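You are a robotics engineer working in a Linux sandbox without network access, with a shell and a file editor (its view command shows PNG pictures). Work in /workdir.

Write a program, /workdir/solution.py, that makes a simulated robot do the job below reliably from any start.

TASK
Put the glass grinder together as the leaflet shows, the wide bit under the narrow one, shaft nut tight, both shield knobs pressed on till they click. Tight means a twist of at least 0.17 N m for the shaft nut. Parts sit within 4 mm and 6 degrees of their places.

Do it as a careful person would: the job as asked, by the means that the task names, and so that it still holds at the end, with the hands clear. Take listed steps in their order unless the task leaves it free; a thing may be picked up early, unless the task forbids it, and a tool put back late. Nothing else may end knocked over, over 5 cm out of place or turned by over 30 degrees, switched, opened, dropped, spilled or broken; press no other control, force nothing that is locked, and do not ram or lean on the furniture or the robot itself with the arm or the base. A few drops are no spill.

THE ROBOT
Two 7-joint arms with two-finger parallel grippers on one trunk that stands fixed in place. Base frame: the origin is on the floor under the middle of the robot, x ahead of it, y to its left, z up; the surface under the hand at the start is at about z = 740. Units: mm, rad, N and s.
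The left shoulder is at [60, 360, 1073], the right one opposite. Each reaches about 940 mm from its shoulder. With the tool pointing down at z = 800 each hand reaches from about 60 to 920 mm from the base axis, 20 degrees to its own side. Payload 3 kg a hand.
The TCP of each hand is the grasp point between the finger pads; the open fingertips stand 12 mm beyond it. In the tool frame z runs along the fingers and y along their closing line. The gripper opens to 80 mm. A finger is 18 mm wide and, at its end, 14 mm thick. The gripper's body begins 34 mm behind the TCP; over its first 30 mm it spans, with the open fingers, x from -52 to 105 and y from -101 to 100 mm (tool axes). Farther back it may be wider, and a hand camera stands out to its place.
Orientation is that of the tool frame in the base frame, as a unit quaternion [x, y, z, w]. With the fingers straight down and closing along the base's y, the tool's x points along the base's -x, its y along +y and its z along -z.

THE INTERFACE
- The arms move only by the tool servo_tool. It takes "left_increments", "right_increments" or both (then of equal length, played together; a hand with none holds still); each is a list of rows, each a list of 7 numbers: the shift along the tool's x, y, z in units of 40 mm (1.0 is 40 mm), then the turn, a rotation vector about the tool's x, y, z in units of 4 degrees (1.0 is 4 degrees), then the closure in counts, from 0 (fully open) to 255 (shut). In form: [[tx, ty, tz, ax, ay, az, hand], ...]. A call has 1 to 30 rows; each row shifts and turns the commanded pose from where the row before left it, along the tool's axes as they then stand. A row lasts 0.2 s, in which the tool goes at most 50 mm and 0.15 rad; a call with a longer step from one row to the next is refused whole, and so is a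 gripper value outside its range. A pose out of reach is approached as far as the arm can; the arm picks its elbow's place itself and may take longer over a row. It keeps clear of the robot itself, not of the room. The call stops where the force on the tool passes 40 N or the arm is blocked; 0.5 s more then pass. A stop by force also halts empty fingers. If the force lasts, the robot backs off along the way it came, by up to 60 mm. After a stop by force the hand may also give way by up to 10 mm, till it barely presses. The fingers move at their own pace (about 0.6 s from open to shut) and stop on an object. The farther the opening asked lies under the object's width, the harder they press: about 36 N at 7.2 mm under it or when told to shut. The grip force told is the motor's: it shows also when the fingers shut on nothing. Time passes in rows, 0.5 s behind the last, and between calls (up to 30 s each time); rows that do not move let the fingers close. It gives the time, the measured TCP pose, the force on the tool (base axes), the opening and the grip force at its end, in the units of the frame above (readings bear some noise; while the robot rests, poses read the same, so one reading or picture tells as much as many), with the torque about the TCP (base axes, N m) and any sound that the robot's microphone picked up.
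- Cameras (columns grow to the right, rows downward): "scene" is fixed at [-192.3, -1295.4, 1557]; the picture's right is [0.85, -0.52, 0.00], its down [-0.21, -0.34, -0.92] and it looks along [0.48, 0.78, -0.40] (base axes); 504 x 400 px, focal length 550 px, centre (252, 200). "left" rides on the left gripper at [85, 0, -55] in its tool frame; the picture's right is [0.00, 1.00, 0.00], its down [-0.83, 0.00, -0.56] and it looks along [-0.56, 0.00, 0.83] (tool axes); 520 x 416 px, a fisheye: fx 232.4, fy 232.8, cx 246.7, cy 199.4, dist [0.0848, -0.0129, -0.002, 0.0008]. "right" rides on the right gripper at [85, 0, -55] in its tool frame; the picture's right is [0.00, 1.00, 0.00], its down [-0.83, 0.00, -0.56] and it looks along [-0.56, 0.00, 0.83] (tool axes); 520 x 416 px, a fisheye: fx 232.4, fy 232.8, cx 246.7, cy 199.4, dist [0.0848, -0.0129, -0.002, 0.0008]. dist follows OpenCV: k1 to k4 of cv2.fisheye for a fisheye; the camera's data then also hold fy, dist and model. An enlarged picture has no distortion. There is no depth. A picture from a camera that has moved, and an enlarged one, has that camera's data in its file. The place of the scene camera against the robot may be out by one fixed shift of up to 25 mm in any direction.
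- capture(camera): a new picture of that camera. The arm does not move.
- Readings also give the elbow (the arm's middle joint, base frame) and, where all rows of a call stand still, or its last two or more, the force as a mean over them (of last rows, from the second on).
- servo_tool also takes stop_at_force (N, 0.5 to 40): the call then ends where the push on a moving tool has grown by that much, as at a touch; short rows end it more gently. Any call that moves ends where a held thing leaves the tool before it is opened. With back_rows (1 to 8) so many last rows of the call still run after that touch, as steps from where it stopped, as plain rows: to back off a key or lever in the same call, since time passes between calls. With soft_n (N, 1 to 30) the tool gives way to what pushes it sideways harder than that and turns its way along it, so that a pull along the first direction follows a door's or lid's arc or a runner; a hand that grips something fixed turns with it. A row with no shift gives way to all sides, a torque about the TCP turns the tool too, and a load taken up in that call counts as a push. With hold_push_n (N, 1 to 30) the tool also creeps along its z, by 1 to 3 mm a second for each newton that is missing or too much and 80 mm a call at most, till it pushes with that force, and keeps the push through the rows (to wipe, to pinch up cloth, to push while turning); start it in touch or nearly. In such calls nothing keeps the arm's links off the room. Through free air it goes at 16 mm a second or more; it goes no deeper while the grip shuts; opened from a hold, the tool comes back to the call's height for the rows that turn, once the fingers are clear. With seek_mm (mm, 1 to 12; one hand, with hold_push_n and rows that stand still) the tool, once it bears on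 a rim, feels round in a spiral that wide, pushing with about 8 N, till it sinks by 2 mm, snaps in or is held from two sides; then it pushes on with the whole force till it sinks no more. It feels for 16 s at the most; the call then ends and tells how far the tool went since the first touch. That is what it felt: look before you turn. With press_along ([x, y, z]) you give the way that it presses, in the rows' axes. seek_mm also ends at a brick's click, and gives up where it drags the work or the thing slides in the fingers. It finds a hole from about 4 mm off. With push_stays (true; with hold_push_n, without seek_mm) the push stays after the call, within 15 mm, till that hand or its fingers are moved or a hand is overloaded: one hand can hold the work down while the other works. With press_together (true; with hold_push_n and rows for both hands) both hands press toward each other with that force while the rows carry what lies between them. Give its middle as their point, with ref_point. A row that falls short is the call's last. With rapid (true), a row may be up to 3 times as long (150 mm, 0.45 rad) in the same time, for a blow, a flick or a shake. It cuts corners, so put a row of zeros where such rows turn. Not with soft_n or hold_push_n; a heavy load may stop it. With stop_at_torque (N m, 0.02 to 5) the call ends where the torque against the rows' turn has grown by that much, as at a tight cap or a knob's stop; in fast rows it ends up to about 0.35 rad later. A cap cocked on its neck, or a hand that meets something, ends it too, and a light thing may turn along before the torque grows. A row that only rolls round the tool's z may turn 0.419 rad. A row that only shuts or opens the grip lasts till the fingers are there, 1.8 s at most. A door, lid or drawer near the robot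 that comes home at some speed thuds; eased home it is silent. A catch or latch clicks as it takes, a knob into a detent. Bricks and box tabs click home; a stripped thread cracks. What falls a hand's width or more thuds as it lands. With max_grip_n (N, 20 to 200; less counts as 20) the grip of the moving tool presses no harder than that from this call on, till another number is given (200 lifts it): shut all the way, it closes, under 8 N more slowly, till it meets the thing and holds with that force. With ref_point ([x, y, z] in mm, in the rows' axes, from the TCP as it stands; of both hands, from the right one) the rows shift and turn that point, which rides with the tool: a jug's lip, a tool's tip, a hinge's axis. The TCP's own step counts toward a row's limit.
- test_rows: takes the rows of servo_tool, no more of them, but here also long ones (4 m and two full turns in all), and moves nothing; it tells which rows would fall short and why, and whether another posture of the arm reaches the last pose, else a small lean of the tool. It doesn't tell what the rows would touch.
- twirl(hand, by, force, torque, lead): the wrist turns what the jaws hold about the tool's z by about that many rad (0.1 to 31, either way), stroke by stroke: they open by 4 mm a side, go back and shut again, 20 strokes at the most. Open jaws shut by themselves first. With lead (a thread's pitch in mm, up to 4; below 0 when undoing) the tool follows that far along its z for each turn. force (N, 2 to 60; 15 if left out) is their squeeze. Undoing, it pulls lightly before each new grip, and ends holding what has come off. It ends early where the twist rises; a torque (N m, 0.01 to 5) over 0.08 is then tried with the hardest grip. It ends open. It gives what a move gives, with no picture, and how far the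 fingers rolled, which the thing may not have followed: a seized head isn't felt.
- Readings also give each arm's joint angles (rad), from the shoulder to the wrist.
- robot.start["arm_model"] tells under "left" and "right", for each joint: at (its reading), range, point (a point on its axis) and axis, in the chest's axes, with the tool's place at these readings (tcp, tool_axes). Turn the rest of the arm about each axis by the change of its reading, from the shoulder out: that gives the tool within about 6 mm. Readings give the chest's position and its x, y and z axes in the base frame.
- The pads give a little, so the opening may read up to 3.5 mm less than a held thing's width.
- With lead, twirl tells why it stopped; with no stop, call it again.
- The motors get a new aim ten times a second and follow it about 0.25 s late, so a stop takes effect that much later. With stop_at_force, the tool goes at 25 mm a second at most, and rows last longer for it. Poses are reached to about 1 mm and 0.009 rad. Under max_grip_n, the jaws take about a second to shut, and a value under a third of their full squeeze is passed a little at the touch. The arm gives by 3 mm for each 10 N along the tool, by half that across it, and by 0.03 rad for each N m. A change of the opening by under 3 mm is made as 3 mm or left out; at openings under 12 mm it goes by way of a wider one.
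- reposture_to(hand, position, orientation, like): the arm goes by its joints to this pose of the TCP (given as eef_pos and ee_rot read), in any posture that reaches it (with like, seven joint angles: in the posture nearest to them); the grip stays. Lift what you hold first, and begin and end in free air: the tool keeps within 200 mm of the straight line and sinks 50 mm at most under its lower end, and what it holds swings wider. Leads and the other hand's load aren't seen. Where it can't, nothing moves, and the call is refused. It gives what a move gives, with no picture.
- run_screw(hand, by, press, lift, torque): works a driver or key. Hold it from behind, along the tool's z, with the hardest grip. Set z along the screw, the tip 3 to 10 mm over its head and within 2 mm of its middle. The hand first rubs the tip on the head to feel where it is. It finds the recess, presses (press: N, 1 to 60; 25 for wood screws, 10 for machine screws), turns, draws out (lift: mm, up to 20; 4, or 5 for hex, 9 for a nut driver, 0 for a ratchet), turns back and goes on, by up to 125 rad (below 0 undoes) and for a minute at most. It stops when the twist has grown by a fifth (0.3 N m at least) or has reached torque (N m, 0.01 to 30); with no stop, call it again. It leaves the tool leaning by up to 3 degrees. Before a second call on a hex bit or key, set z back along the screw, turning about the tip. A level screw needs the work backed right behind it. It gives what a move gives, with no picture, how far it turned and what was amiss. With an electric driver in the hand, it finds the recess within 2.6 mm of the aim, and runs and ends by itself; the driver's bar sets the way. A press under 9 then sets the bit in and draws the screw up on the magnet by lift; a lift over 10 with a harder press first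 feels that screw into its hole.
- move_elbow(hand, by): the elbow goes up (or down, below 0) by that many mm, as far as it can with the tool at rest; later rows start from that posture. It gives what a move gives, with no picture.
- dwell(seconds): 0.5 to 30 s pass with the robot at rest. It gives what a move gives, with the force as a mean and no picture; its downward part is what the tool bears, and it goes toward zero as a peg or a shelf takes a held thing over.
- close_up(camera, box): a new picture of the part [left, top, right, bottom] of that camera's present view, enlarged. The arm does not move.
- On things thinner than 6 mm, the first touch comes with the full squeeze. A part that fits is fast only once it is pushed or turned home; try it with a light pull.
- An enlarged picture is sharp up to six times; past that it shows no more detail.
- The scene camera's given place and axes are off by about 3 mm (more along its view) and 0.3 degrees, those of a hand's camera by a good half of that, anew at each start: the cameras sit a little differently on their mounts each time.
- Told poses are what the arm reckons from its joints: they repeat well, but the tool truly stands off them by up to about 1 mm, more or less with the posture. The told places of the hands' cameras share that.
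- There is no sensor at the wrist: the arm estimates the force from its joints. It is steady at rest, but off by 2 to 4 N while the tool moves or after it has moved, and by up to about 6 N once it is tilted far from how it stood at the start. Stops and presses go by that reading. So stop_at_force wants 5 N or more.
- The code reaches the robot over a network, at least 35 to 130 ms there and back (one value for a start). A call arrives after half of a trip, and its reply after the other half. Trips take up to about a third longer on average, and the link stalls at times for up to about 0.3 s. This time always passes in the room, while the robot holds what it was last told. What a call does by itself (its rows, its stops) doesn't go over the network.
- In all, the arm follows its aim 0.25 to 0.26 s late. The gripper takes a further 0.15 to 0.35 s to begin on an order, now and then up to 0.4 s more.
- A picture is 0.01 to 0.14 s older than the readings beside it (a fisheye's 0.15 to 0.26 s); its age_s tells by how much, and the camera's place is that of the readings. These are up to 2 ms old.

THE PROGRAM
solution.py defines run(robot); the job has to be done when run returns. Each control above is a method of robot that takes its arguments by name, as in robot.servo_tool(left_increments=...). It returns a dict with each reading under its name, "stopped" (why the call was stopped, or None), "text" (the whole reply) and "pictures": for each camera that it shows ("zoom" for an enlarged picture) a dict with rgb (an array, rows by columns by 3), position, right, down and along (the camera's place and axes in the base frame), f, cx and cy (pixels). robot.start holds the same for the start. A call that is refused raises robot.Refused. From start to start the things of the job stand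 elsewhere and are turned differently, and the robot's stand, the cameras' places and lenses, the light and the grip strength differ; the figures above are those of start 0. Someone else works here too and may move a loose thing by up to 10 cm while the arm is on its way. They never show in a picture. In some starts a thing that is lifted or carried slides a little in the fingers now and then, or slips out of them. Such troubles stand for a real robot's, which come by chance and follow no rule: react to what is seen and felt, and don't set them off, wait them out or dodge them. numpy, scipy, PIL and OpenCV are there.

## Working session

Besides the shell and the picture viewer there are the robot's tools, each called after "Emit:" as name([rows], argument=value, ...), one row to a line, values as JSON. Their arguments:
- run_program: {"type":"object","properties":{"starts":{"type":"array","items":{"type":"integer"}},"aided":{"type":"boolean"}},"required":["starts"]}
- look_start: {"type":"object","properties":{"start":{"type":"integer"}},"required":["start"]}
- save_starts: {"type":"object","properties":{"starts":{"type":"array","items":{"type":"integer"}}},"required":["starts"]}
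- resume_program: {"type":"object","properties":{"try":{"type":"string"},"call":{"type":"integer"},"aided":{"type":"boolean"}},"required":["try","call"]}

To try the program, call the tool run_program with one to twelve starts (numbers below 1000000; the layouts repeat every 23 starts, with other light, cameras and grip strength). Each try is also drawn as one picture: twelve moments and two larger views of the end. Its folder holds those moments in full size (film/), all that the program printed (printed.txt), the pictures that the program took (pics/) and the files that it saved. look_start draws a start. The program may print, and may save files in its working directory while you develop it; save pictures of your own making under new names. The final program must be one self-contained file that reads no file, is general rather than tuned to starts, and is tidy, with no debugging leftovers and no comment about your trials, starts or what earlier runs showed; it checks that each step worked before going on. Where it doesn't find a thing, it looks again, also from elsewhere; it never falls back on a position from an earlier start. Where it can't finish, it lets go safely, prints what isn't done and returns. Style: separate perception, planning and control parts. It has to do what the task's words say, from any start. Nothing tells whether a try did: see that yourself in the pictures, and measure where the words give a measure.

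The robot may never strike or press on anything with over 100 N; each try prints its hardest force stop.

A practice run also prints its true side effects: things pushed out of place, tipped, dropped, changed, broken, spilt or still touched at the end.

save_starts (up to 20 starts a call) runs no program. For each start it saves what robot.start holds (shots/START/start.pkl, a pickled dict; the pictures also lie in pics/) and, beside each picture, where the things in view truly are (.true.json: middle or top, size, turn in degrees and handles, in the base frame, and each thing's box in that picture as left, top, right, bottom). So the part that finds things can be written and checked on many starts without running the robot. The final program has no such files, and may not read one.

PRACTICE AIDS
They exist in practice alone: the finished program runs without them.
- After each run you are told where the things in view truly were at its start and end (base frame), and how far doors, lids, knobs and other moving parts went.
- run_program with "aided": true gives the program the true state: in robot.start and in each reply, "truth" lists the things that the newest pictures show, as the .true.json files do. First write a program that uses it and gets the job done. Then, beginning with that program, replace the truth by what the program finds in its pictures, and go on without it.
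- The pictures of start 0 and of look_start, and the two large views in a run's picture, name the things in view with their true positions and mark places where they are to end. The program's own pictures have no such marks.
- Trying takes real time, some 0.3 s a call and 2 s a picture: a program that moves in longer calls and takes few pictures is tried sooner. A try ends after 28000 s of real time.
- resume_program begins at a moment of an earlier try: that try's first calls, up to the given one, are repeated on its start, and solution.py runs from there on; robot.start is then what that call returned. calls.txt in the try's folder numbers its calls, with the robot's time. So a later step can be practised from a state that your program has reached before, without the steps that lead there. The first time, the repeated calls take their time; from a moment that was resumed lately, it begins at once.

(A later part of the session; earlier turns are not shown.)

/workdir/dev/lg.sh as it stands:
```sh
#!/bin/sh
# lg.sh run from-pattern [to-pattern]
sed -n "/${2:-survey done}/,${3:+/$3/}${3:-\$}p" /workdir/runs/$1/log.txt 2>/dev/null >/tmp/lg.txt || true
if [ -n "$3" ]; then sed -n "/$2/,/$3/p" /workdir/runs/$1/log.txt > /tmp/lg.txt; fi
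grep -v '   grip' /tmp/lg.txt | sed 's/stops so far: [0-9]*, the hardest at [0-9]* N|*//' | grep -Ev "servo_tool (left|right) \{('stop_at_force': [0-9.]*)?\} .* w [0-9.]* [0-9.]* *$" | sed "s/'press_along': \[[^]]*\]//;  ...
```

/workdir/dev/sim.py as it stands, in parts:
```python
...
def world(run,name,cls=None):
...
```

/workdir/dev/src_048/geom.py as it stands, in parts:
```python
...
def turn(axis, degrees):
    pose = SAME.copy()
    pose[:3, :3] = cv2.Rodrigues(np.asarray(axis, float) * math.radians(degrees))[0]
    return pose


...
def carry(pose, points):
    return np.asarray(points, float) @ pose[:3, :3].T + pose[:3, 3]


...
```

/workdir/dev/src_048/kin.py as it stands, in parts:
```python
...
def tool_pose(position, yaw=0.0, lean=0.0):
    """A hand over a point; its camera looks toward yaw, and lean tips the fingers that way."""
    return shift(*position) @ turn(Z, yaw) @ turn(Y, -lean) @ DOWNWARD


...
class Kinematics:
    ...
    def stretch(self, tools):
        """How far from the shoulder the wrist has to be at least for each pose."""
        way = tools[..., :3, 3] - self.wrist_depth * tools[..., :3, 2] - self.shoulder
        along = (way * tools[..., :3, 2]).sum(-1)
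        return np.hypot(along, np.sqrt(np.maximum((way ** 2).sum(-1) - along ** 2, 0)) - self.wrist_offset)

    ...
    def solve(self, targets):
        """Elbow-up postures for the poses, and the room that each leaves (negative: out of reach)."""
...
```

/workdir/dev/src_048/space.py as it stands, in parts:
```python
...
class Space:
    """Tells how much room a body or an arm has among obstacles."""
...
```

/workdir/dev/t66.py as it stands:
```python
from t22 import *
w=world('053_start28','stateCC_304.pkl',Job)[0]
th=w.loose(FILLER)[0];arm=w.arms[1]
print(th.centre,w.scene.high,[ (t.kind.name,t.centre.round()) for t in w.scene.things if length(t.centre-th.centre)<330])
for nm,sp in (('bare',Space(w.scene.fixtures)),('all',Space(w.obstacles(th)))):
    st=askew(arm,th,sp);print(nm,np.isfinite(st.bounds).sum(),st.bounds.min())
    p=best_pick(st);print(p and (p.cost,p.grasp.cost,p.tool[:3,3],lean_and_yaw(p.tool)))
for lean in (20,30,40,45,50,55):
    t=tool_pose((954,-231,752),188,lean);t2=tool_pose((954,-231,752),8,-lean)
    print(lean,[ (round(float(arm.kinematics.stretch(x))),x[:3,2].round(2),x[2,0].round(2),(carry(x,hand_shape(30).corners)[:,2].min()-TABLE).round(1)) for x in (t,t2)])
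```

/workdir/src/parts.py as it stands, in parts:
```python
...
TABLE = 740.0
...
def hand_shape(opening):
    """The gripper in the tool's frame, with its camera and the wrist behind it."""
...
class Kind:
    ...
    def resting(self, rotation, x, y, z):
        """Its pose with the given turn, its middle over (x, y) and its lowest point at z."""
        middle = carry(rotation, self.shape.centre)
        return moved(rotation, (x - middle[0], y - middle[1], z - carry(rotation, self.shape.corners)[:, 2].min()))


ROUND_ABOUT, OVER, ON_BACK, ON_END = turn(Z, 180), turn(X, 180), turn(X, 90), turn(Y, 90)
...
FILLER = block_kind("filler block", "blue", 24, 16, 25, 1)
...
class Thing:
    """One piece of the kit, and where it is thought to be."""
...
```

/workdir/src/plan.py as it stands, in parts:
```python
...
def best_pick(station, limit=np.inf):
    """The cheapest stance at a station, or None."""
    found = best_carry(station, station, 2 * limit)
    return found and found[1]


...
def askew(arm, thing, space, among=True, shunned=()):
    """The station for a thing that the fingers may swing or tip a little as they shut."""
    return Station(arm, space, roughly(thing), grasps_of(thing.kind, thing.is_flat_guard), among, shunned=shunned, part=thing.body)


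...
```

```bash
cd /workdir/dev; sed -i "s/^th=w.loose(FILLER)\[0\];/th=w.scene.add(FILLER,FILLER.resting(turn(Z,64.5)@ON_BACK,954.5,-230.7,TABLE));/" t66.py; python3 t66.py 2>&1 | sed 's/np.float64//g; s/array//g'; grep -n -A8 "def stretch\|^def tool_pose" ../src/kin.py | cut -c1-170
```

```text
[ 954.5 -230.7  748. ] [1048.  696.] [('leaflet', ([913.,  55., 876.])), ('rack', ([ 821., -382.,  754.])), ('wide guard', ([ 822., -430.,  795.])), ('narrow guard', ([ 821., -380.,  795.])), ('narrow guard', ([ 821., -335.,  795.])), ('wick sponge', ([ 682., -363.,  762.])), ('narrow bit', ([ 728., -135.,  750.])), ('shaft nut', ([ 716., -266.,  747.])), ('filler block', ([ 954., -231.,  748.]))]
bare 0 inf
None
all 0 inf
None
20 [(897, ([-0.34, -0.05, -0.94]), (-0.34), (-2.4)), (897, ([-0.34, -0.05, -0.94]), (0.34), (-2.4))]
30 [(936, ([-0.5 , -0.07, -0.87]), (-0.5), (-2.9)), (936, ([-0.5 , -0.07, -0.87]), (0.5), (-2.9))]
40 [(975, ([-0.64, -0.09, -0.77]), (-0.64), (-19.4)), (975, ([-0.64, -0.09, -0.77]), (0.64), (-3.0))]
45 [(994, ([-0.7 , -0.1 , -0.71]), (-0.71), (-29.0)), (994, ([-0.7 , -0.1 , -0.71]), (0.71), (-2.8))]
50 [(1013, ([-0.76, -0.11, -0.64]), (-0.77), (-38.3)), (1013, ([-0.76, -0.11, -0.64]), (0.77), (-2.6))]
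55 [(1031, ([-0.81, -0.11, -0.57]), (-0.82), (-47.3)), (1031, ([-0.81, -0.11, -0.57]), (0.82), (-4.8))]
10:def tool_pose(position, yaw=0.0, lean=0.0):
11-    """A hand over a point; its camera looks toward yaw, and lean tips the fingers that way."""
12-    return shift(*position) @ turn(Z, yaw) @ turn(Y, -lean) @ DOWNWARD
13-
14-
15-def lean_and_yaw(pose):
16-    """Splits a hand's orientation into a lean from straight down (rotation vector) and a yaw."""
17-    axis = np.cross(-Z, pose[:3, 2])
18-    lean = unit(axis) * math.radians(angle_between(-Z, pose[:3, 2]))
--
75:    def stretch(self, tools):
76-        """How far from the shoulder the wrist has to be at least for each pose."""
77-        way = tools[..., :3, 3] - self.wrist_depth * tools[..., :3, 2] - self.shoulder
78-        along = (way * tools[..., :3, 2]).sum(-1)
79-        return np.hypot(along, np.sqrt(np.maximum((way ** 2).sum(-1) - along ** 2, 0)) - self.wrist_offset)
80-
81-    def links(self, joints):
82-        """The middles of balls that fill the forearm and the wrist."""
83-        _, (points,), (axes,) = self.forward(np.array([joints], float))
```

```bash
cd /workdir/dev; cat > t66.py <<'E'
from t22 import *
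w=world('053_start28','stateCC_304.pkl',Job)[0]
arm=w.arms[1];k=arm.kinematics;print(k.shoulder,k.wrist_depth,k.wrist_offset)
for lean in (20,30,40,45,50,55,60):
    for yaw,l in ((8,lean),(188,-lean)):
        t=tool_pose((954,-231,752),yaw,l);j,sp=k.solve([t])
        print(lean,yaw,round(float(k.stretch(t))),t[2,0].round(2),'low',(carry(t,hand_shape(30).corners)[:,2].min()-TABLE).round(1),'spare',sp.round(2),end=' | ')
    print()
# how far can a lying block be picked, by distance and yaw
sp=Space(w.scene.fixtures[2:3])
for r in (860,880,900,920,940):
    out=[]
    for yaw in (8,30,53,75):
        th=Thing(FILLER,FILLER.resting(turn(Z,yaw)@ON_BACK,60+r*math.cos(0.14),-360+r*math.sin(0.14),TABLE))
        p=best_pick(askew(arm,th,sp));out.append(p and round(p.cost+p.grasp.cost,1))
    print(r,out)
E
python3 t66.py 2>&1 | sed 's/np.float64//g; s/array//g'; sed -n 20,74p ../src/kin.py | cut -c1-160
```

```text
[  59.8 -359.9 1072.7] 207.04599940260255 87.99917119710588
20 8 766 -0.34 low -2.4 spare [-3.26] | 20 188 766 0.34 low -2.4 spare [-2.32] | 
30 8 747 -0.5 low -2.9 spare [-0.64] | 30 188 747 0.5 low -2.9 spare [-0.71] | 
40 8 736 -0.64 low -19.4 spare [-0.19] | 40 188 736 0.64 low -3.0 spare [-0.18] | 
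45 8 734 -0.71 low -29.0 spare [-0.18] | 45 188 734 0.71 low -2.8 spare [-0.18] | 
50 8 734 -0.77 low -38.3 spare [-1.42] | 50 188 734 0.77 low -2.6 spare [-1.41] | 
55 8 736 -0.82 low -47.3 spare [-1.31] | 55 188 736 0.82 low -4.8 spare [-1.31] | 
60 8 741 -0.87 low -55.8 spare [-1.26] | 60 188 741 0.87 low -10.5 spare [-1.26] | 
860 [(2.7), (3.4), (3.4), (2.7)]
880 [(3.9), (4.5), (5.3), (4.0)]
900 [None, None, None, None]
920 [None, None, None, None]
940 [None, None, None, None]
    return lean, heading(-upright[:, 0])


class Kinematics:
    """One arm's joints, for many poses at a time."""

    def __init__(self, start, hand):
        model = start["arm_model"][hand]
        chest = frame(Rotation.from_matrix(np.transpose(start["chest axes"])).as_matrix(), start["chest position"])
        self.at = np.array(model["at"])
        self.low, self.high = np.transpose(model["range"])
        self.points = carry(chest, model["point"])
        self.axes = unit(np.array(model["axis"]) @ chest[:3, :3].T)
        self.tool = chest @ frame(Rotation.from_matrix(np.transpose(model["tool_axes"])).as_matrix(), model["tcp"])
        self.skew = np.array([np.cross(np.eye(3), axis) for axis in self.axes])
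        self.shoulder = self.points[0]
        self.mirror = float(np.sign(self.axes[0, 2]))
        wrist = carry(inverse(self.tool), self.points[5])
        self.wrist_depth, self.wrist_offset = -wrist[2], length(wrist[:2])

    def forward(self, joints):
        """Tool poses, joint points and joint axes."""
        count = len(joints)
        rotation, origin = np.tile(np.eye(3), (count, 1, 1)), np.zeros((count, 3))
        points, axes = np.zeros((2, count, 7, 3))
        angles = (joints - self.at)[:, :, None, None]
        steps = np.eye(3) + np.sin(angles) * self.skew + (1 - np.cos(angles)) * (self.skew @ self.skew)
        for k in range(7):
            points[:, k] = rotation @ self.points[k] + origin
            axes[:, k] = rotation @ self.axes[k]
            rotation = rotation @ steps[:, k]
            origin = points[:, k] - rotation @ self.points[k]
        poses = np.tile(np.eye(4), (count, 1, 1))
        poses[:, :3, :3] = rotation @ self.tool[:3, :3]
        poses[:, :3, 3] = rotation @ self.tool[:3, 3] + origin
        return poses, points, axes

    def _converge(self, targets, joints, rounds, pull):
        """Damped least squares; pull draws the elbow toward the plane above the shoulder."""
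        lever = 300.0
        for _ in range(rounds):
            poses, points, axes = self.forward(joints)
            error = np.hstack([(targets[:, :3, 3] - poses[:, :3, 3]) / lever,
                               rotvec(targets[:, :3, :3] @ poses[:, :3, :3].transpose(0, 2, 1))])
            jacobian = np.concatenate([np.cross(axes, poses[:, None, :3, 3] - points) / lever, axes], 2)
            wish = np.zeros_like(joints)
            wish[:, 2] = -pull * joints[:, 2]
            rest = error - np.einsum("nji,nj->ni", jacobian, wish)
            square = jacobian.transpose(0, 2, 1) @ jacobian + 2e-3 * np.eye(6)
            step = wish + (jacobian @ np.linalg.solve(square, rest[:, :, None]))[:, :, 0]
            joints = joints + step / np.maximum(1, np.abs(step).max(1, keepdims=True) / 0.35)
            joints[:, :6] = np.clip(joints[:, :6], self.low[:6], self.high[:6])
            joints[:, 3] = np.maximum(joints[:, 3], 0.56)
        return joints, np.linalg.norm(error, axis=1) * lever
```

```bash
cd /workdir/dev; W=175 ./lg.sh 053_start215 '===== wide bit' '===== narrow bit' | sed 's/ yaw [-0-9.]* tilt/ t/' | awk 'NR<22 || NR>44' | head -48; echo; W=190 ./lg.sh 053_start212 '===== shaft seal' '===== filler' | grep -v group | head -44
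```

```text
[145 c770 t1314] ===== wide bit state04_770.pkl cpu 134 real 956
[145 c770 t1314] route wide bit [738. -14. 752.] ('10.7', 'right', '[740. -19. 761.] yaw 118 lean 15', 'rest [379. 3. 762.] yaw 70 lean 0') 14.0s
[146 c777 t1343] near wide bit [738.5 -15.2 753.2] t 90.0 err [0.5 -0.2 1.2] d [0.9 -1. 1. 0. -0. -0.2] s 0.67 [145]
[147 c790 t1358] held wide bit d(tool) [0.6 -0. 0.1 -0. 0.2 0.1] err [0.6 -0. 1.3] [146]
[147 c790 t1358] route wide bit [739. -15. 799.] ('8.0', 'right', '[741. -19. 808.] yaw 117 lean 15', 'rest [382. 4. 762.] yaw 150 lean 0')
[148 c794 t1366] held wide bit d(tool) [-0.1 -0.1 0.2 -0.1 0. 0.3] err [0.7 -0.3 0.7] [147]
[148 c802 t1376] right f7.0 [382.2, 3.5, 763.8] F [-0.2, -0.2, -1.3] w 25.0 32.8 stop 7: force
[148 c802 t1376] lowered, left 1.3
[150 c810 t1388] examine wide bit [382.1 3.4 752. ] t 90.0 err [-0.9 0.4 0. ] score 0.68 0.2s
[150 c810 t1388] route wide bit [382. 3. 752.] ('5.5', 'left', '[390. 18. 758.] yaw -119 lean 30', 'direct [647. 137. 862.] yaw -169 lean 60') 1.3s
[151 c816 t1402] near wide bit [383.5 4.8 751.9] t 89.9 err [0.5 1.8 -0.1] d [1.4 1.3 -0.1 0. -0. -0.6] s 0.53 [150]
[152 c825 t1414] held wide bit d(tool) [0.7 0.1 0.1 -0. 0.4 0. ] err [1. 1.9 -0.8] [151]
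[152 c825 t1414] route wide bit [384. 5. 798.] ('2.1', 'left', '[392. 19. 804.] yaw -120 lean 30', 'direct [647. 137. 861.] yaw -169 lean 60')
[152 c826 t1417] left {} [499.7, 69.1, 879.8] F [-0.4, 0.0, -0.4] w 0.0 23.8 heard: thud|stop 14: the held thing left the tool
[152 c828 t1420] MISHAP the wide bit is not in the fingers
[154 c837 t1433] examine wide bit [515.1 74.7 754.3] t 169.7 err [-20.9 8.7 2.3] score 0.14 1.6s
[158 c852 t1466] examine wide bit [535.4 65.4 753. ] t 89.9 err [-0.6 -0.6 1. ] score 0.49 3.9s
[164 c878 t1524] examine wide bit [807.8 -162. 748.8] t 89.9 err [271.8 -228. -3.2] score 0.00 1.9s
[166 c888 t1547] examine wide bit [801.6 -195. 751.8] t 90.0 err [265.6 -261. -0.2] score 0.14 2.0s
[168 c898 t1567] examine wide bit [832.2 -205.7 763.6] t 90.1 err [296.2 -271.7 11.6] score 0.13 1.7s
[170 c906 t1582] examine wide bit [855.5 -171.8 745.3] t 89.9 err [319.5 -237.8 -6.7] score 0.00 1.7s
[266 c1263 t2253] examine wide bit [807.8 -162. 749.1] t 89.9 err [271.8 -228. -2.9] score 0.00 1.8s
[268 c1270 t2268] examine wide bit [851.4 -251.4 764. ] t 89.8 err [315.4 -317.4 12. ] score 0.23 1.7s
[268 c1270 t2268] NOT FOUND wide bit
[274 c1290 t2294] MISHAP the right arm does not reach there
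[283 c1322 t2351] MISHAP the left arm does not reach there
[286 c1334 t2378] examine wide bit [860.3 -282.3 764.4] t 90.1 err [324.3 -348.3 12.4] score 0.00 1.7s
[289 c1347 t2404] examine wide bit [883.5 -183.2 783.4] t 89.6 err [347.5 -249.2 31.4] score 0.19 3.7s
[291 c1354 t2421] examine wide bit [868.3 -253.9 765.3] t 89.7 err [332.3 -319.9 13.3] score 0.18 1.6s
[293 c1362 t2437] examine wide bit [876.3 -175.6 752.8] t 90.2 err [340.3 -241.6 0.8] score 0.00 1.7s
[293 c1362 t2437] NOT FOUND wide bit
[293 c1362 t2437] MISHAP the wide bit is nowhere to be seen
[295 c1369 t2451] examine wide bit [515.7 74.2 752. ] t 90.8 err [-20.3 8.2 0. ] score 0.12 1.6s
[299 c1385 t2489] examine wide bit [535.3 66.4 751.8] t 90.3 err [-0.7 0.4 -0.2] score 0.44 3.9s
[305 c1412 t2549] examine wide bit [807.5 -162.4 748.2] t 89.9 err [271.5 -228.4 -3.8] score 0.00 1.9s
[307 c1422 t2569] examine wide bit [832.4 -207. 766.1] t 99.3 err [296.4 -273. 14.1] score 0.15 1.7s
[309 c1430 t2585] examine wide bit [872. -174.7 752.5] t 90.2 err [336. -240.7 0.5] score 0.00 1.7s
[311 c1440 t2609] examine wide bit [825.7 -164.3 763.7] t 90.1 err [289.7 -230.3 11.7] score 0.00 1.8s
[311 c1440 t2609] NOT FOUND wide bit
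[332 c1512 t2726] examine wide bit [849.5 -287. 761.4] t 89.3 err [313.5 -353. 9.4] score 0.18 3.6s
[334 c1519 t2741] examine wide bit [807.7 -162.7 748.2] t 89.9 err [271.7 -228.7 -3.8] score 0.00 1.7s
[336 c1529 t2762] examine wide bit [864.3 -168.9 761.9] t 42.8 err [328.3 -234.9 9.9] score 0.09 1.8s
[338 c1539 t2783] examine wide bit [675.9 -177.4 768.4] t 0.1 err [139.9 -243.4 16.4] score 0.00 1.9s
[338 c1539 t2783] NOT FOUND wide bit
[344 c1557 t2809] MISHAP the right arm does not reach there
[353 c1588 t2864] MISHAP the left arm does not reach there
[356 c1600 t2891] examine wide bit [850.8 -281.2 757.9] t 90.0 err [314.8 -347.2 5.9] score 0.09 1.7s
[358 c1607 t2906] examine wide bit [849.2 -282.6 758.6] t 88.5 err [313.2 -348.6 6.6] score 0.17 1.6s

[93 c424 t721] ===== shaft seal state01_424.pkl cpu 84 real 545
[93 c424 t721] route shaft seal [466. 11. 743.] ('3.2', 'left', '[466. 11. 754.] yaw -58 lean 0', 'direct [701. 84. 865.] yaw -77 lean 0') 0.5s
[94 c428 t726] near shaft seal [465.8 12.6 743.8] yaw 2.4 tilt 0.0 err [-0.2 0.6 -0.2] d [0.3 1.1 0.8 -0.2 -0.1 0.1] s 0.88 [93]
[95 c442 t741] held shaft seal d(tool) [-0.1 0. -0.3 -0.2 -0.8 -0. ] err [-0.8 0.8 0.6] [94]
[95 c442 t741] route shaft seal [466. 13. 792.] ('0.1', 'left', '[466. 13. 802.] yaw -58 lean 0', 'direct [701. 84. 865.] yaw -32 lean 1')
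[97 c446 t746] held shaft seal d(tool) [0. -0. -0. 0. 0.1 -0. ] err [0. 0.7 0.7] [96]
[98 c450 t750] held shaft seal d(tool) [0. 0. -0. -0. -0.1 -0. ] err [-0.6 -0. 0.1] [97]
[98 c458 t758] left f7.0 [701.0, 82.9, 903.8] F [0.0, -0.4, 1.4] w 19.0 32.1 stop 3: force
[98 c458 t758] lowered, left 39.3
[98 c459 t764] left {push: 28, , 'seek_mm': 3} [700.7, 82.9, 898.1] F [-0.9, -2.4, 0.6] w 22.8 32.1 went: [-0.4, 0.1, -5.8]|stop 2: sank
[98 c460 t769] left {push: 28, , 'seek_mm': 3} [700.4, 83.0, 897.7] F [0.1, -2.0, -1.8] w 22.8 32.0 went: [-0.2, 0.1, -0.4]|stop 2: sank
[98 c460 t769] MISHAP the shaft seal does not go into its seat
[101 c475 t797] housing housing [695. 82.9 814.3] yaw 87.9 tilt 0.1 err [0. -1.1 -0.7] 
[101 c475 t797] route shaft seal [390. 532. 1089.] ('0.1', 'left', '[390. 531. 1100.] yaw -0 lean 0', 'direct [700. 83. 864.] yaw -47 lean 1')
[103 c483 t814] held shaft seal d(tool) [1.5 -0. -1.5 -0.1 14.2 0. ] err [-1.4 1.5 1.2] [102]
[103 c483 t814] MISHAP the shaft seal has slid in the fingers
[103 c484 t816] route shaft seal [699. 84. 964.] ('0.5', 'left', '[700. 83. 974.] yaw -47 lean 1', 'direct [700. 84. 863.] yaw -47 lean 13')
[106 c489 t819] held shaft seal d(tool) [0. 0. 0. 0. 0.1 -0. ] err [-1.2 1.7 0.3] [105]
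[107 c493 t823] held shaft seal d(tool) [0.1 -0. -0.1 0.1 -0.2 -0. ] err [-1.3 2. 0.6] [106]
[107 c502 t832] left f7.0 [699.9, 84.1, 903.6] F [-0.6, -1.9, -2.0] w 22.7 32.1 stop 3: force
[107 c502 t832] lowered, left 40.3
[107 c503 t838] left {push: 28, , 'seek_mm': 3} [700.3, 83.6, 898.5] F [0.5, -2.9, 1.2] w 21.6 32.4 went: [0.6, -0.4, -5.0]|stop 2: sank
[107 c504 t842] left {push: 28, , 'seek_mm': 3} [700.0, 83.7, 898.5] F [-0.6, -3.0, 2.3] w 21.6 32.0 went: [-0.2, 0.1, 0.0]|stop 2: sank
[107 c504 t842] MISHAP the shaft seal does not go into its seat
[110 c518 t869] housing housing [695.1 83.1 814.2] yaw 87.9 tilt 0.1 err [0.1 -0.9 -0.8] 
[110 c518 t869] route shaft seal [388. 530. 1092.] ('0.5', 'left', '[390. 530. 1101.] yaw 0 lean 0', 'direct [700. 83. 862.] yaw -32 lean 13')
[113 c526 t884] held shaft seal d(tool) [0.5 0.1 1.1 0.1 28.1 -0.3] err [-1.2 1.4 -1.4] [112]
[113 c526 t884] MISHAP the shaft seal has slid in the fingers
[113 c527 t886] route shaft seal [699. 82. 963.] ('4.5', 'left', '[698. 82. 973.] yaw -32 lean 13', 'direct [702. 88. 863.] yaw -107 lean 42')
[116 c534 t895] held shaft seal d(tool) [-12.7 0.4 2.8 -0.3 -5.4 -0.2] err [-2.4 -9.7 4.2] [115]
[116 c534 t895] MISHAP the shaft seal has slid in the fingers
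[116 c535 t897] route shaft seal [697. 73. 970.] ('3.1', 'left', '[702. 89. 972.] yaw -107 lean 42', 'direct [701. 100. 859.] yaw -93 lean 36')
[119 c540 t900] held shaft seal d(tool) [-0.4 0.3 -0.3 -0.5 -2.4 -0. ] err [0.5 -10.6 4.3] [118]
[120 c544 t904] held shaft seal d(tool) [-0.2 -0. 0. -0. -0.2 0.1] err [0.6 -10.8 3.6] [119]
[120 c553 t914] left f7.0 [699.7, 100.6, 876.1] F [0.5, 0.3, 2.3] w 21.6 31.5 stop 7: force
[120 c553 t914] lowered, left 17.9
[120 c554 t918] left {push: 28, , 'seek_mm': 3} [699.7, 102.3, 836.0] F [-0.6, -0.3, 3.3] w 21.6 32.4 went: [-0.1, 1.8, -40.2]|stop 2: sank
[122 c561 t927] SEATED [0.4 0. ] s 0.06 TRUE off [2. 14. -2.] tilt 63 [120, 121]
[124 c568 t939] SEATED [0.2 -0.2] s 0.09 TRUE off [2. 14. -2.] tilt 63 [120, 121, 122, 123]
[124 c568 t939] MISHAP the shaft seal is not in its seat
[126 c575 t949] SEATED [0.4 -0. ] s 0.11 TRUE off [2. 14. -2.] tilt 63 [124, 125]
[128 c581 t958] examine shaft seal [701.9 98.1 826.6] yaw 118.6 tilt 116.3 err [-0.1 0.1 -0.4] score 0.77 0.9s
[128 c581 t958] route shaft seal [702. 98. 827.] ('4.8', 'left', '[704. 107. 834.] yaw 71 lean 19', 'rest [470. 33. 759.] yaw -100 lean 27') 7.6s
[129 c586 t973] near shaft seal [701.9 98.1 826.7] yaw 120.9 tilt 116.0 err [-0.1 0.1 -0.3] d [0. 0. 0.1 -0.3 0.1 1.9] s 0.76 [128]
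```

```bash
cd /workdir; ls; wc -l src/*.py
```

```text
dev
lay.py
lay2.py
pics
runs
shots
solution.py
src
start0
   200 src/control.py
   318 src/geom.py
   179 src/handle.py
   401 src/job.py
   139 src/kin.py
   343 src/parts.py
   506 src/plan.py
   210 src/scout.py
   192 src/space.py
   389 src/survey.py
   363 src/vision.py
  3240 total
## context 9
e10.py = dev runner with injected drops (STEPS, DROPS, RANDOM_DROPS), goes on after failed steps. 041: tip grasp of flat narrow guard works (table and board).
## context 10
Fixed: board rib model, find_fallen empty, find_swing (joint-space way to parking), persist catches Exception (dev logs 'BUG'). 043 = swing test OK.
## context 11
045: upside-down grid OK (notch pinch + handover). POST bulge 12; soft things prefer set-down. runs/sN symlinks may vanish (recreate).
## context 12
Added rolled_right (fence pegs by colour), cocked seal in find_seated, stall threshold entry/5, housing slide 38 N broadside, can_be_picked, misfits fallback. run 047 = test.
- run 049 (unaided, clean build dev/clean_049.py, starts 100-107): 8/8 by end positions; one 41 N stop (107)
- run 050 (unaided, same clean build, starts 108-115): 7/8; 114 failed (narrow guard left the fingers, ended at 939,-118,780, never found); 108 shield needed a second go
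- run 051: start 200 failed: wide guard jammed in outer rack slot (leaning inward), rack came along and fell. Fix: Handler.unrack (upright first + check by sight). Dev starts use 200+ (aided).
```

```bash
cd /workdir; cat src/handle.py
```

```text
from scout import *

# ======================================================================
# CONTROL: picking up, setting down and handing over
# ======================================================================

TOUCH = 7.0
DRAGGING = 10.0
SLIDING = {HOUSING: 38.0, BOARD: 28.0, RACK: 28.0}
STAND_OFF = 50.0
GIVE = 0.3


class Handler(Scout):
    """Takes parts up and passes them on, and checks each move by sight and by feel.

    shunned holds the grasps that have been tried lately; others are preferred to them.
    """

    def __init__(self, robot):
        super().__init__(robot)
        self.shunned = []

    def fetch(self, thing, stance):
        """Picks a thing up and lifts it clear."""
        self.take_hold(thing, stance)
        for rack in self.scene.of_kind(RACK):
            if rack.has_in_slot(thing):
                return self.unrack(stance.arm, rack)
        return self.lift(stance.arm)

    def take_hold(self, thing, stance):
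        arm, grasp, kind = stance.arm, stance.grasp, thing.kind
        own, out = inverse(thing.pose) @ stance.tool, way_out(stance.tool)
        self.shunned.append(stance.tool)
        self.go(arm, withdrawn(arm, stance.tool, out * STAND_OFF))
        arm.set_opening(stance.opening)
        self.confirm(thing, arm.views(carry(thing.pose, kind.shape.corners)))
        tool = thing.pose @ own
        arm.slide(moved(tool, out * 25))
        if arm.feel(tool, TOUCH, 4.0):
            raise Mishap(f"the fingers met something on their way to the {kind.name}")
        arm.aim(tool)
        hold = inverse(grasp.pose)
        if grasp.is_by_tips:
            arm.feel(moved(tool, -Z * 5.5), TOUCH, 1.0)
            hold = inverse(arm.pose) @ thing.pose
        arm.grip(thing, grasp, hold)

    def confirm(self, thing, views):
        """Fits a standing thing's pose anew; it counts as lost if it is not there any more."""
        pose, score = find_near(thing.kind, thing.pose, views, self.scene.bodies(thing), patch(3, 1.2, X, Y))
        pose = rolled_right(thing.kind, pose, views, self.scene.bodies(thing))
        if score < DOUBTFUL or thing.kind.gap(pose, thing.pose)[0] > 4:
            self.forget(thing, may_stand=True)
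            raise Mishap(f"the {thing.kind.name} is not where it was")
        thing.pose = pose

    def lift(self, arm):
        """Draws the load out of whatever it stands in."""
        space, (shape, pose) = Space(self.obstacles()), arm.load.body
        rise = next((rise for rise in (22, 35, 50, 65) if space.room(shape, moved(pose, Z * rise), 2.0) > 0), 80)
        if arm.feel(withdrawn(arm, arm.pose, Z * rise), 15.0, 5.0):
            raise Mishap(f"the {arm.load.kind.name} is caught")
        arm.slide(withdrawn(arm, arm.pose, Z * 25))
        self.check_hold(arm)

    def unrack(self, arm, rack):
        """Draws a guard out of its slot, upright; should it jam and take the rack along, it goes back and leans outward."""
        for pose in [leant_outward(arm.load, rack, lean) for lean in (0.0, 2.0, 3.5)]:
            arm.feel(arm.bearing(pose), TOUCH, 3.0)
            self.lift(arm)
            views = arm.views(carry(rack.pose, RACK.shape.corners))
            if find_level(RACK, rack.pose, 12, 9, views, self.scene.bodies(rack))[1] > (DOUBTFUL + LIKELY) / 2:
                return

    def check_hold(self, arm, views=None):
        """Measures how the load sits in the fingers, and whether it is there at all; tells whether it has slid."""
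        arm.check_grip()
        thing, kind = arm.load, arm.load.kind
        views = views or arm.views(carry(thing.pose, kind.shape.corners))
        blockers = [*self.scene.bodies(thing), (hand_shape(round(arm.opening)), arm.pose)]
        thing.pose = find_held(kind, arm.hold, arm.pose, min(1.0, (arm.opening + GIVE) / arm.grasp.width), views, blockers)
        distance, angle = kind.gap(arm.pose @ arm.hold, thing.pose)
        arm.hold = inverse(arm.pose) @ thing.pose
        return distance > 3 or angle > 4

    def side_views(self, arm, points):
        """Pictures of some points by the faces of a hand's load, taken by the other hand if it can get there."""
        other, thing, views = self.other(arm), arm.load, []
        holder = arm_bodies(arm, arm.pose, arm.joints, arm.opening)
        _, tool = find_viewpoint([other], thing.centre, thing.kind.shape.radius, Space([*self.obstacles(), *holder, thing.body]),
                                 holder, edge_on(arm.pose, thing.centre))
        if tool is not None:
            with contextlib.suppress(Mishap):
                self.travel(other, tool)
                views = other.views(points)
            self.park(other)
        return views

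    def lower(self, arm, pose):
        """Lets the load down to a pose; tells how far above it the load met something."""
        tool = arm.bearing(pose)
        if arm.pose[2, 3] > tool[2, 3] + 14 and arm.feel(moved(tool, Z * 10), TOUCH, 4.0):
            return arm.pose[2, 3] - tool[2, 3]
        arm.feel(moved(tool, -Z * 1.5), TOUCH, 1.5)
        return arm.pose[2, 3] - tool[2, 3]

    def let_go(self, arm):
        """Opens the fingers and draws them clear."""
        arm.release()
        out = way_out(arm.pose)
        arm.slide(withdrawn(arm, arm.pose, out * STAND_OFF), 10.0)

    def set_down(self, arm, stance):
        """Puts the load on the table, and looks how it has come to rest; returns it."""
        thing, pose = arm.load, stance.part
        self.go(arm, arm.bearing(moved(pose, Z * 35)))
        self.check_hold(arm)
        arm.aim(arm.bearing(moved(pose, Z * 8)))
        self.lower(arm, pose)
        self.let_go(arm)
        return self.find_again(thing)

    def slide(self, group, way):
        """Takes a group of things by one of them, slides it along the table, and measures it anew."""
        handle, stance = plan_slide(self.arms, group, way, self.obstacles(*group), self.shunned) or (None, None)
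        if stance is None:
            raise Mishap(f"no hand can slide the {group[0].kind.name}")
        arm, poses, self.kept = stance.arm, [thing.pose for thing in group], group
        try:
            self.take_hold(handle, stance)
            arm.load, start = None, arm.pose
            arm.feel(moved(start, way), SLIDING[group[0].kind], 5.0)
            poses = [moved(pose, (arm.pose - start)[:3, 3] * (1, 1, 0)) for pose in poses]
            self.let_go(arm)
        finally:
            arm.load, self.kept = None, []
            for thing, pose in zip(group, poses):
                thing.pose = pose
            (self.measure_loads if group[0].kind in LOADS else self.measure_housing)(group)

    def drag(self, thing, start, end):
        """Draws a flat thing along the table under the fingertips, and looks where it has got to."""
        arm = start.arm
        self.go(arm, withdrawn(arm, start.tool, Z * STAND_OFF))
        arm.set_opening(start.grasp.opening)
        self.confirm(thing, arm.views(carry(thing.pose, thing.kind.shape.corners)))
        arm.slide(moved(start.tool, Z * 10))
        arm.feel(moved(start.tool, -Z * (HOVER + 5)), TOUCH, 2.0)
        touch, way = arm.pose, end.tool[:3, 3] - start.tool[:3, 3]
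        arm.press(DRAGGING, [touch] * 4 + straight(touch, moved(touch, way), 6.0))
        thing.pose = moved(thing.pose, (arm.pose[:3, 3] - touch[:3, 3]) * (1, 1, 0))
        arm.servo(straight(arm.pose, moved(arm.pose, Z * STAND_OFF), 8.0))
        self.find_again(thing)

    def hand_over(self, give, take):
        """Passes the load of one hand to the other."""
        giver, taker, thing, own = give.arm, take.arm, give.arm.load, take.grasp.pose
        corners = thing.kind.shape.corners
        self.go(giver, give.tool)
        self.check_hold(giver)
        self.travel(taker, thing.pose @ own @ shift(0, 0, -65))
        try:
            taker.set_opening(take.grasp.opening + 6)
            blockers = [*self.scene.bodies(thing), (hand_shape(round(giver.opening)), giver.pose)]
            sliding = 0.02 if thing.kind.is_slim else 1.0
            trust = belief((1.5 * sliding, 1.5, 1.5 * sliding), (0.7, 0.7 * sliding, 0.7), taker.pose[:3, :3])
            pose, _ = refit(thing.kind, thing.pose, taker.views(carry(thing.pose, corners)), blockers, trust)
            taker.slide(pose @ own @ shift(0, 0, -30))
            if taker.feel(pose @ own, TOUCH, 4.0):
                raise Mishap(f"the hands met over the {thing.kind.name}")
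            taker.aim(pose @ own)
            taker.grip(thing, take.grasp, inverse(own))
            giver.release()
        finally:
            empty = giver if taker.load else taker
            empty.slide(empty.pose @ shift(0, 0, -65), 10.0)
        self.check_hold(taker)
```

```bash
cd /workdir; cat src/scout.py
```

```text
from control import *

# ======================================================================
# CONTROL: getting about, and looking for things
# ======================================================================

OVERVIEW_HEIGHT = 1085.0
OVERVIEW_BOX = [115, 5, 379, 269]
# Places and yaws from which the hands see the whole table between them, in the order of a tour.
OVERVIEWS = {"right": [(465, -330, 0), (465, -100, 0), (625, 20, 0), (625, -210, 0), (765, -330, 0), (750, -100, 0),
                       (750, -100, 180), (765, -330, 180), (600, -400, 90)],
             "left": [(465, 380, 0), (465, 130, 0), (625, 250, 0), (640, 520, 50), (720, 520, 10), (765, 380, 0),
                      (750, 130, 0), (750, 130, -180), (765, 380, -180)]}
LOOSE_KINDS = [TRAY, GRID, GRID, SHIELD, FENCE, SEAL, FILLER, SPONGE, WIDE_BIT, NARROW_BIT, NUT, KNOB, KNOB]


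class Scout:
    """Moves the hands among the things, and keeps track of where these are.

    lost tells where each missing kind was last, ghosts where one may yet stand; the things in kept cannot go missing.
    """

    def __init__(self, robot):
        self.link = Link(robot)
        self.arms = [Arm(self.link, "left", 1, self.forget), Arm(self.link, "right", -1, self.forget)]
        self.scene, self.lost, self.ghosts, self.kept = Scene(), {}, {}, []

    def other(self, arm):
        return self.arms[arm is self.arms[0]]

    def obstacles(self, *left_out):
        held = [arm.load for arm in self.arms]
        return self.scene.fixtures + self.scene.bodies(*left_out, *held) + list(self.ghosts.values())

    def travel(self, arm, target, *left_out):
        other = self.other(arm)
        bodies = self.obstacles(*left_out) + arm_bodies(other, other.pose, other.joints, other.opening)
        space = Space(bodies + ([other.load.body] if other.load else []))
        if arm.kinematics.solve([target])[1][0] < 0:
            raise Mishap(f"the {arm.name} arm does not reach there")
        path = find_path(arm, target, space)
        if path is None:
            arm.swing(find_swing(arm, space))
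            path = find_path(arm, target, space)
        if path is None:
            raise Mishap(f"the {arm.name} arm finds no way")
        over, down = path
        arm.follow(over)
        if sum(map(len, over)) > 3:
            arm.unwind()
        arm.follow([down])

    def park(self, arm):
        if gap(arm.pose, parking_pose(arm))[0] > 20:
            self.travel(arm, parking_pose(arm))

    def go(self, arm, target, *left_out):
        """Takes a hand to a pose, with the other one out of the way."""
        self.park(self.other(arm))
        self.travel(arm, target, *left_out)

    def overview(self, near=None, within=np.inf, swing=0):
        """Wide pictures of the table, or of its part around a point."""
        views = []
        for arm in self.arms[::-1]:
            for x, y, yaw in OVERVIEWS[arm.name]:
                if near is None or length(near[:2] - (x, y) - 40 * turn(Z, yaw)[:2, 0]) < within:
                    with contextlib.suppress(Mishap):
                        self.go(arm, tool_pose((x, y, OVERVIEW_HEIGHT), yaw - swing * arm.side))
                        views.append(arm.picture(OVERVIEW_BOX))
        return views

    def look_at(self, centre, radius, count, *left_out, earlier=()):
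        """Close pictures of a ball from so many other sides than the earlier eyes, taken by empty hands."""
        views, eyes, stands = [], list(earlier), 0
        arms = [arm for arm in self.arms if not arm.load]
        while stands < count and len(eyes) < len(earlier) + count + 2:
            arm, tool = find_viewpoint(arms, centre, radius, Space(self.obstacles()), self.scene.bodies(*left_out), eyes)
            if arm is None:
                break
            eyes.append(carry(tool, arm.camera.mount[:3, 3]))
            with contextlib.suppress(Mishap):
                self.go(arm, tool)
                views += arm.views(centre + ring(8) * radius)
                stands += 1
        if not views:
            raise Mishap("no hand can get a look there")
        return views

    def examine(self, kind, centre, within):
        """Looks closely for a thing within some distance of a point; returns it, and how well the pictures agree."""
        radius = 1.15 * kind.shape.radius + within
        views = self.look_at(centre, radius, 2)
        pose, score = find_resting(self.scene, kind, centre, within, views)
        if UNLIKELY < score and (score < SURE or within > 30):
            centre, eyes = carry(pose, kind.shape.centre), [view.eye for view in views]
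            views += self.look_at(centre, 1.15 * kind.shape.radius + 10, 1 + (within > 30), earlier=eyes)
            pose, score = find_resting(self.scene, kind, centre, 10, views[-3:])
        return Thing(kind, rolled_right(kind, pose, views, self.scene.bodies())), score

    def find(self, kind, views, floors):
        """A thing that wide pictures hint at and close ones bear out, or None."""
        rise = min(np.ptp(kind.shape.bounds, axis=0)) * (0.2 if kind.bears else 0.5)
        best, best_score = None, LIKELY
        for pose, _ in itertools.islice(find_candidates(self.scene, kind, views, rise, floors, self.lost.get(kind)), 4):
            with contextlib.suppress(Mishap):
                thing, score = self.examine(kind, carry(pose, kind.shape.centre), 10)
                if score > best_score:
                    best, best_score = thing, score
            if best_score > SURE:
                break
        return best

    def find_fixture(self, kind, views, rise):
        """The pose of one of the large things that the others stand around or in."""
        pose, score = next(find_candidates(self.scene, kind, views, rise), (None, 0.0))
        if score < 0.2:
            raise Mishap(f"the {kind.name} is not to be seen")
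        return pose

    def find_holder(self, holder, colour, rise, views):
        """Adds a holder to the scene, and what stands in it; returns them all."""
        pose = levelled(self.find_fixture(loaded(holder, colour), views, rise), TABLE)
        return [self.scene.add(holder, pose)] + [self.scene.add(kind, pose @ shift(*at)) for kind, at in LOADS[holder]]

    def measure_housing(self, members):
        """Fits the housing to close pictures, along with the parts that ride on it; it may have been pushed aside."""
        housing, *riders = members
        for _ in range(3):
            views, blockers = self.look_at(housing.centre, 150, 3, *members), self.scene.bodies(housing)
            pose, _ = max((find_level(HOUSING, housing.pose @ way, 12, 9, views, blockers)
                           for way in ([SAME] if riders else [SAME, ROUND_ABOUT])), key=lambda found: found[1])
            if refit_group(self.scene, members, views, pose, LEVEL) > DOUBTFUL:
                return
            pose, _ = find_level(HOUSING, housing.pose, 110, 45, views, self.scene.bodies(*members))
            refit_group(self.scene, members, views, pose, LEVEL)
        raise Mishap("the housing is not to be made out")

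    def measure_loads(self, members):
        """Fits a holder to close pictures, and then each of the things that stand in it."""
        holder, *loads = members
        views = self.look_at(holder.centre + 30 * Z, 0.8 * holder.kind.shape.radius + 25, 3, *members)
        pose, _ = find_level(loaded(holder.kind, "wood"), holder.pose, 8, 4.5, views, self.scene.bodies(*members))
        refit_group(self.scene, members, views, pose, LEVEL)
        for thing in loads:
            offsets = patch(8, 1.2, thing.pose[:3, 0]) if thing.kind.wobble > 1 else patch(1.2, 1.2, X, Y)
            thing.pose, _ = find_near(thing.kind, thing.pose, views, self.scene.bodies(thing), offsets)

    def forget(self, thing, may_stand=False):
        """Takes a thing that no hand holds off the scene; if it may yet stand where it was, the hands keep clear of there."""
        if thing in self.scene.things and thing not in self.kept + [arm.load for arm in self.arms]:
            self.scene.things.remove(thing)
            self.lost[thing.kind] = thing.centre
            if may_stand:
                self.ghosts[thing.kind] = thing.body

    def recall(self, thing):
        """Puts a thing that was missing back on the scene."""
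        self.scene.things.append(thing)
        self.lost.pop(thing.kind, None)
        self.ghosts.pop(thing.kind, None)
        return thing

    def sightings(self, kind):
        """Looks for a missing thing where it was last, around there, all over the table, and then from other sides."""
        near = self.lost.get(kind)
        if near is not None:
            near[2] = min(near[2], self.scene.floors(near[None])[0] + kind.shape.radius)
            for within in (22, 110):
                with contextlib.suppress(Mishap):
                    thing, score = self.examine(kind, near, within)
                    yield thing if score > SURE - 0.1 else None
        for within, swing in ((230, 0), (np.inf, 0), (np.inf, 70))[near is None:]:
            views = self.overview(near, within, swing)
            yield views and self.find(kind, views, [thing for thing in self.scene.things if thing.kind.bears])

    def look_for(self, kind):
        thing = next(filter(None, self.sightings(kind)), None)
        if thing is None:
            raise Mishap(f"the {kind.name} is nowhere to be seen")
        for other in [other for other in self.scene.things if other.kind.can_be_set_down]:
            if clearance(*thing.body, *other.body, 1.0) < -2.5:
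                self.forget(other)
        return self.recall(thing)

    def find_again(self, thing):
        """Measures anew a thing that has been let go."""
        self.forget(thing, may_stand=True)
        return self.look_for(thing.kind)

    def survey(self):
        """Finds the cameras' true places on the hands, the table's bounds and the whole kit."""
        for arm in self.arms:
            arm.calibrate()
        scene = self.scene = Scene()
        views = self.overview()
        for arm in self.arms:
            arm.camera.balance([view for view in views if view.camera is arm.camera])
        find_walls(scene, views)
        pose, score = find_leaflet(scene, views)
        if score > 0.2:
            scene.fixtures.append(leaflet_stand(scene.add(LEAFLET, pose)))
        housing = scene.add(HOUSING, self.find_fixture(HOUSING, views, DECK))
        board, rack = (self.find_holder(*holder, views) for holder in ((BOARD, "wood", 14), (RACK, "yellow", 50)))
        self.measure_housing([housing])
        self.measure_loads(board)
        self.measure_loads(rack)
        for kind in LOOSE_KINDS:
            scene.things += filter(None, [self.find(kind, views, board[:1] if kind.shape.radius < 60 else ())])
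        return True
```

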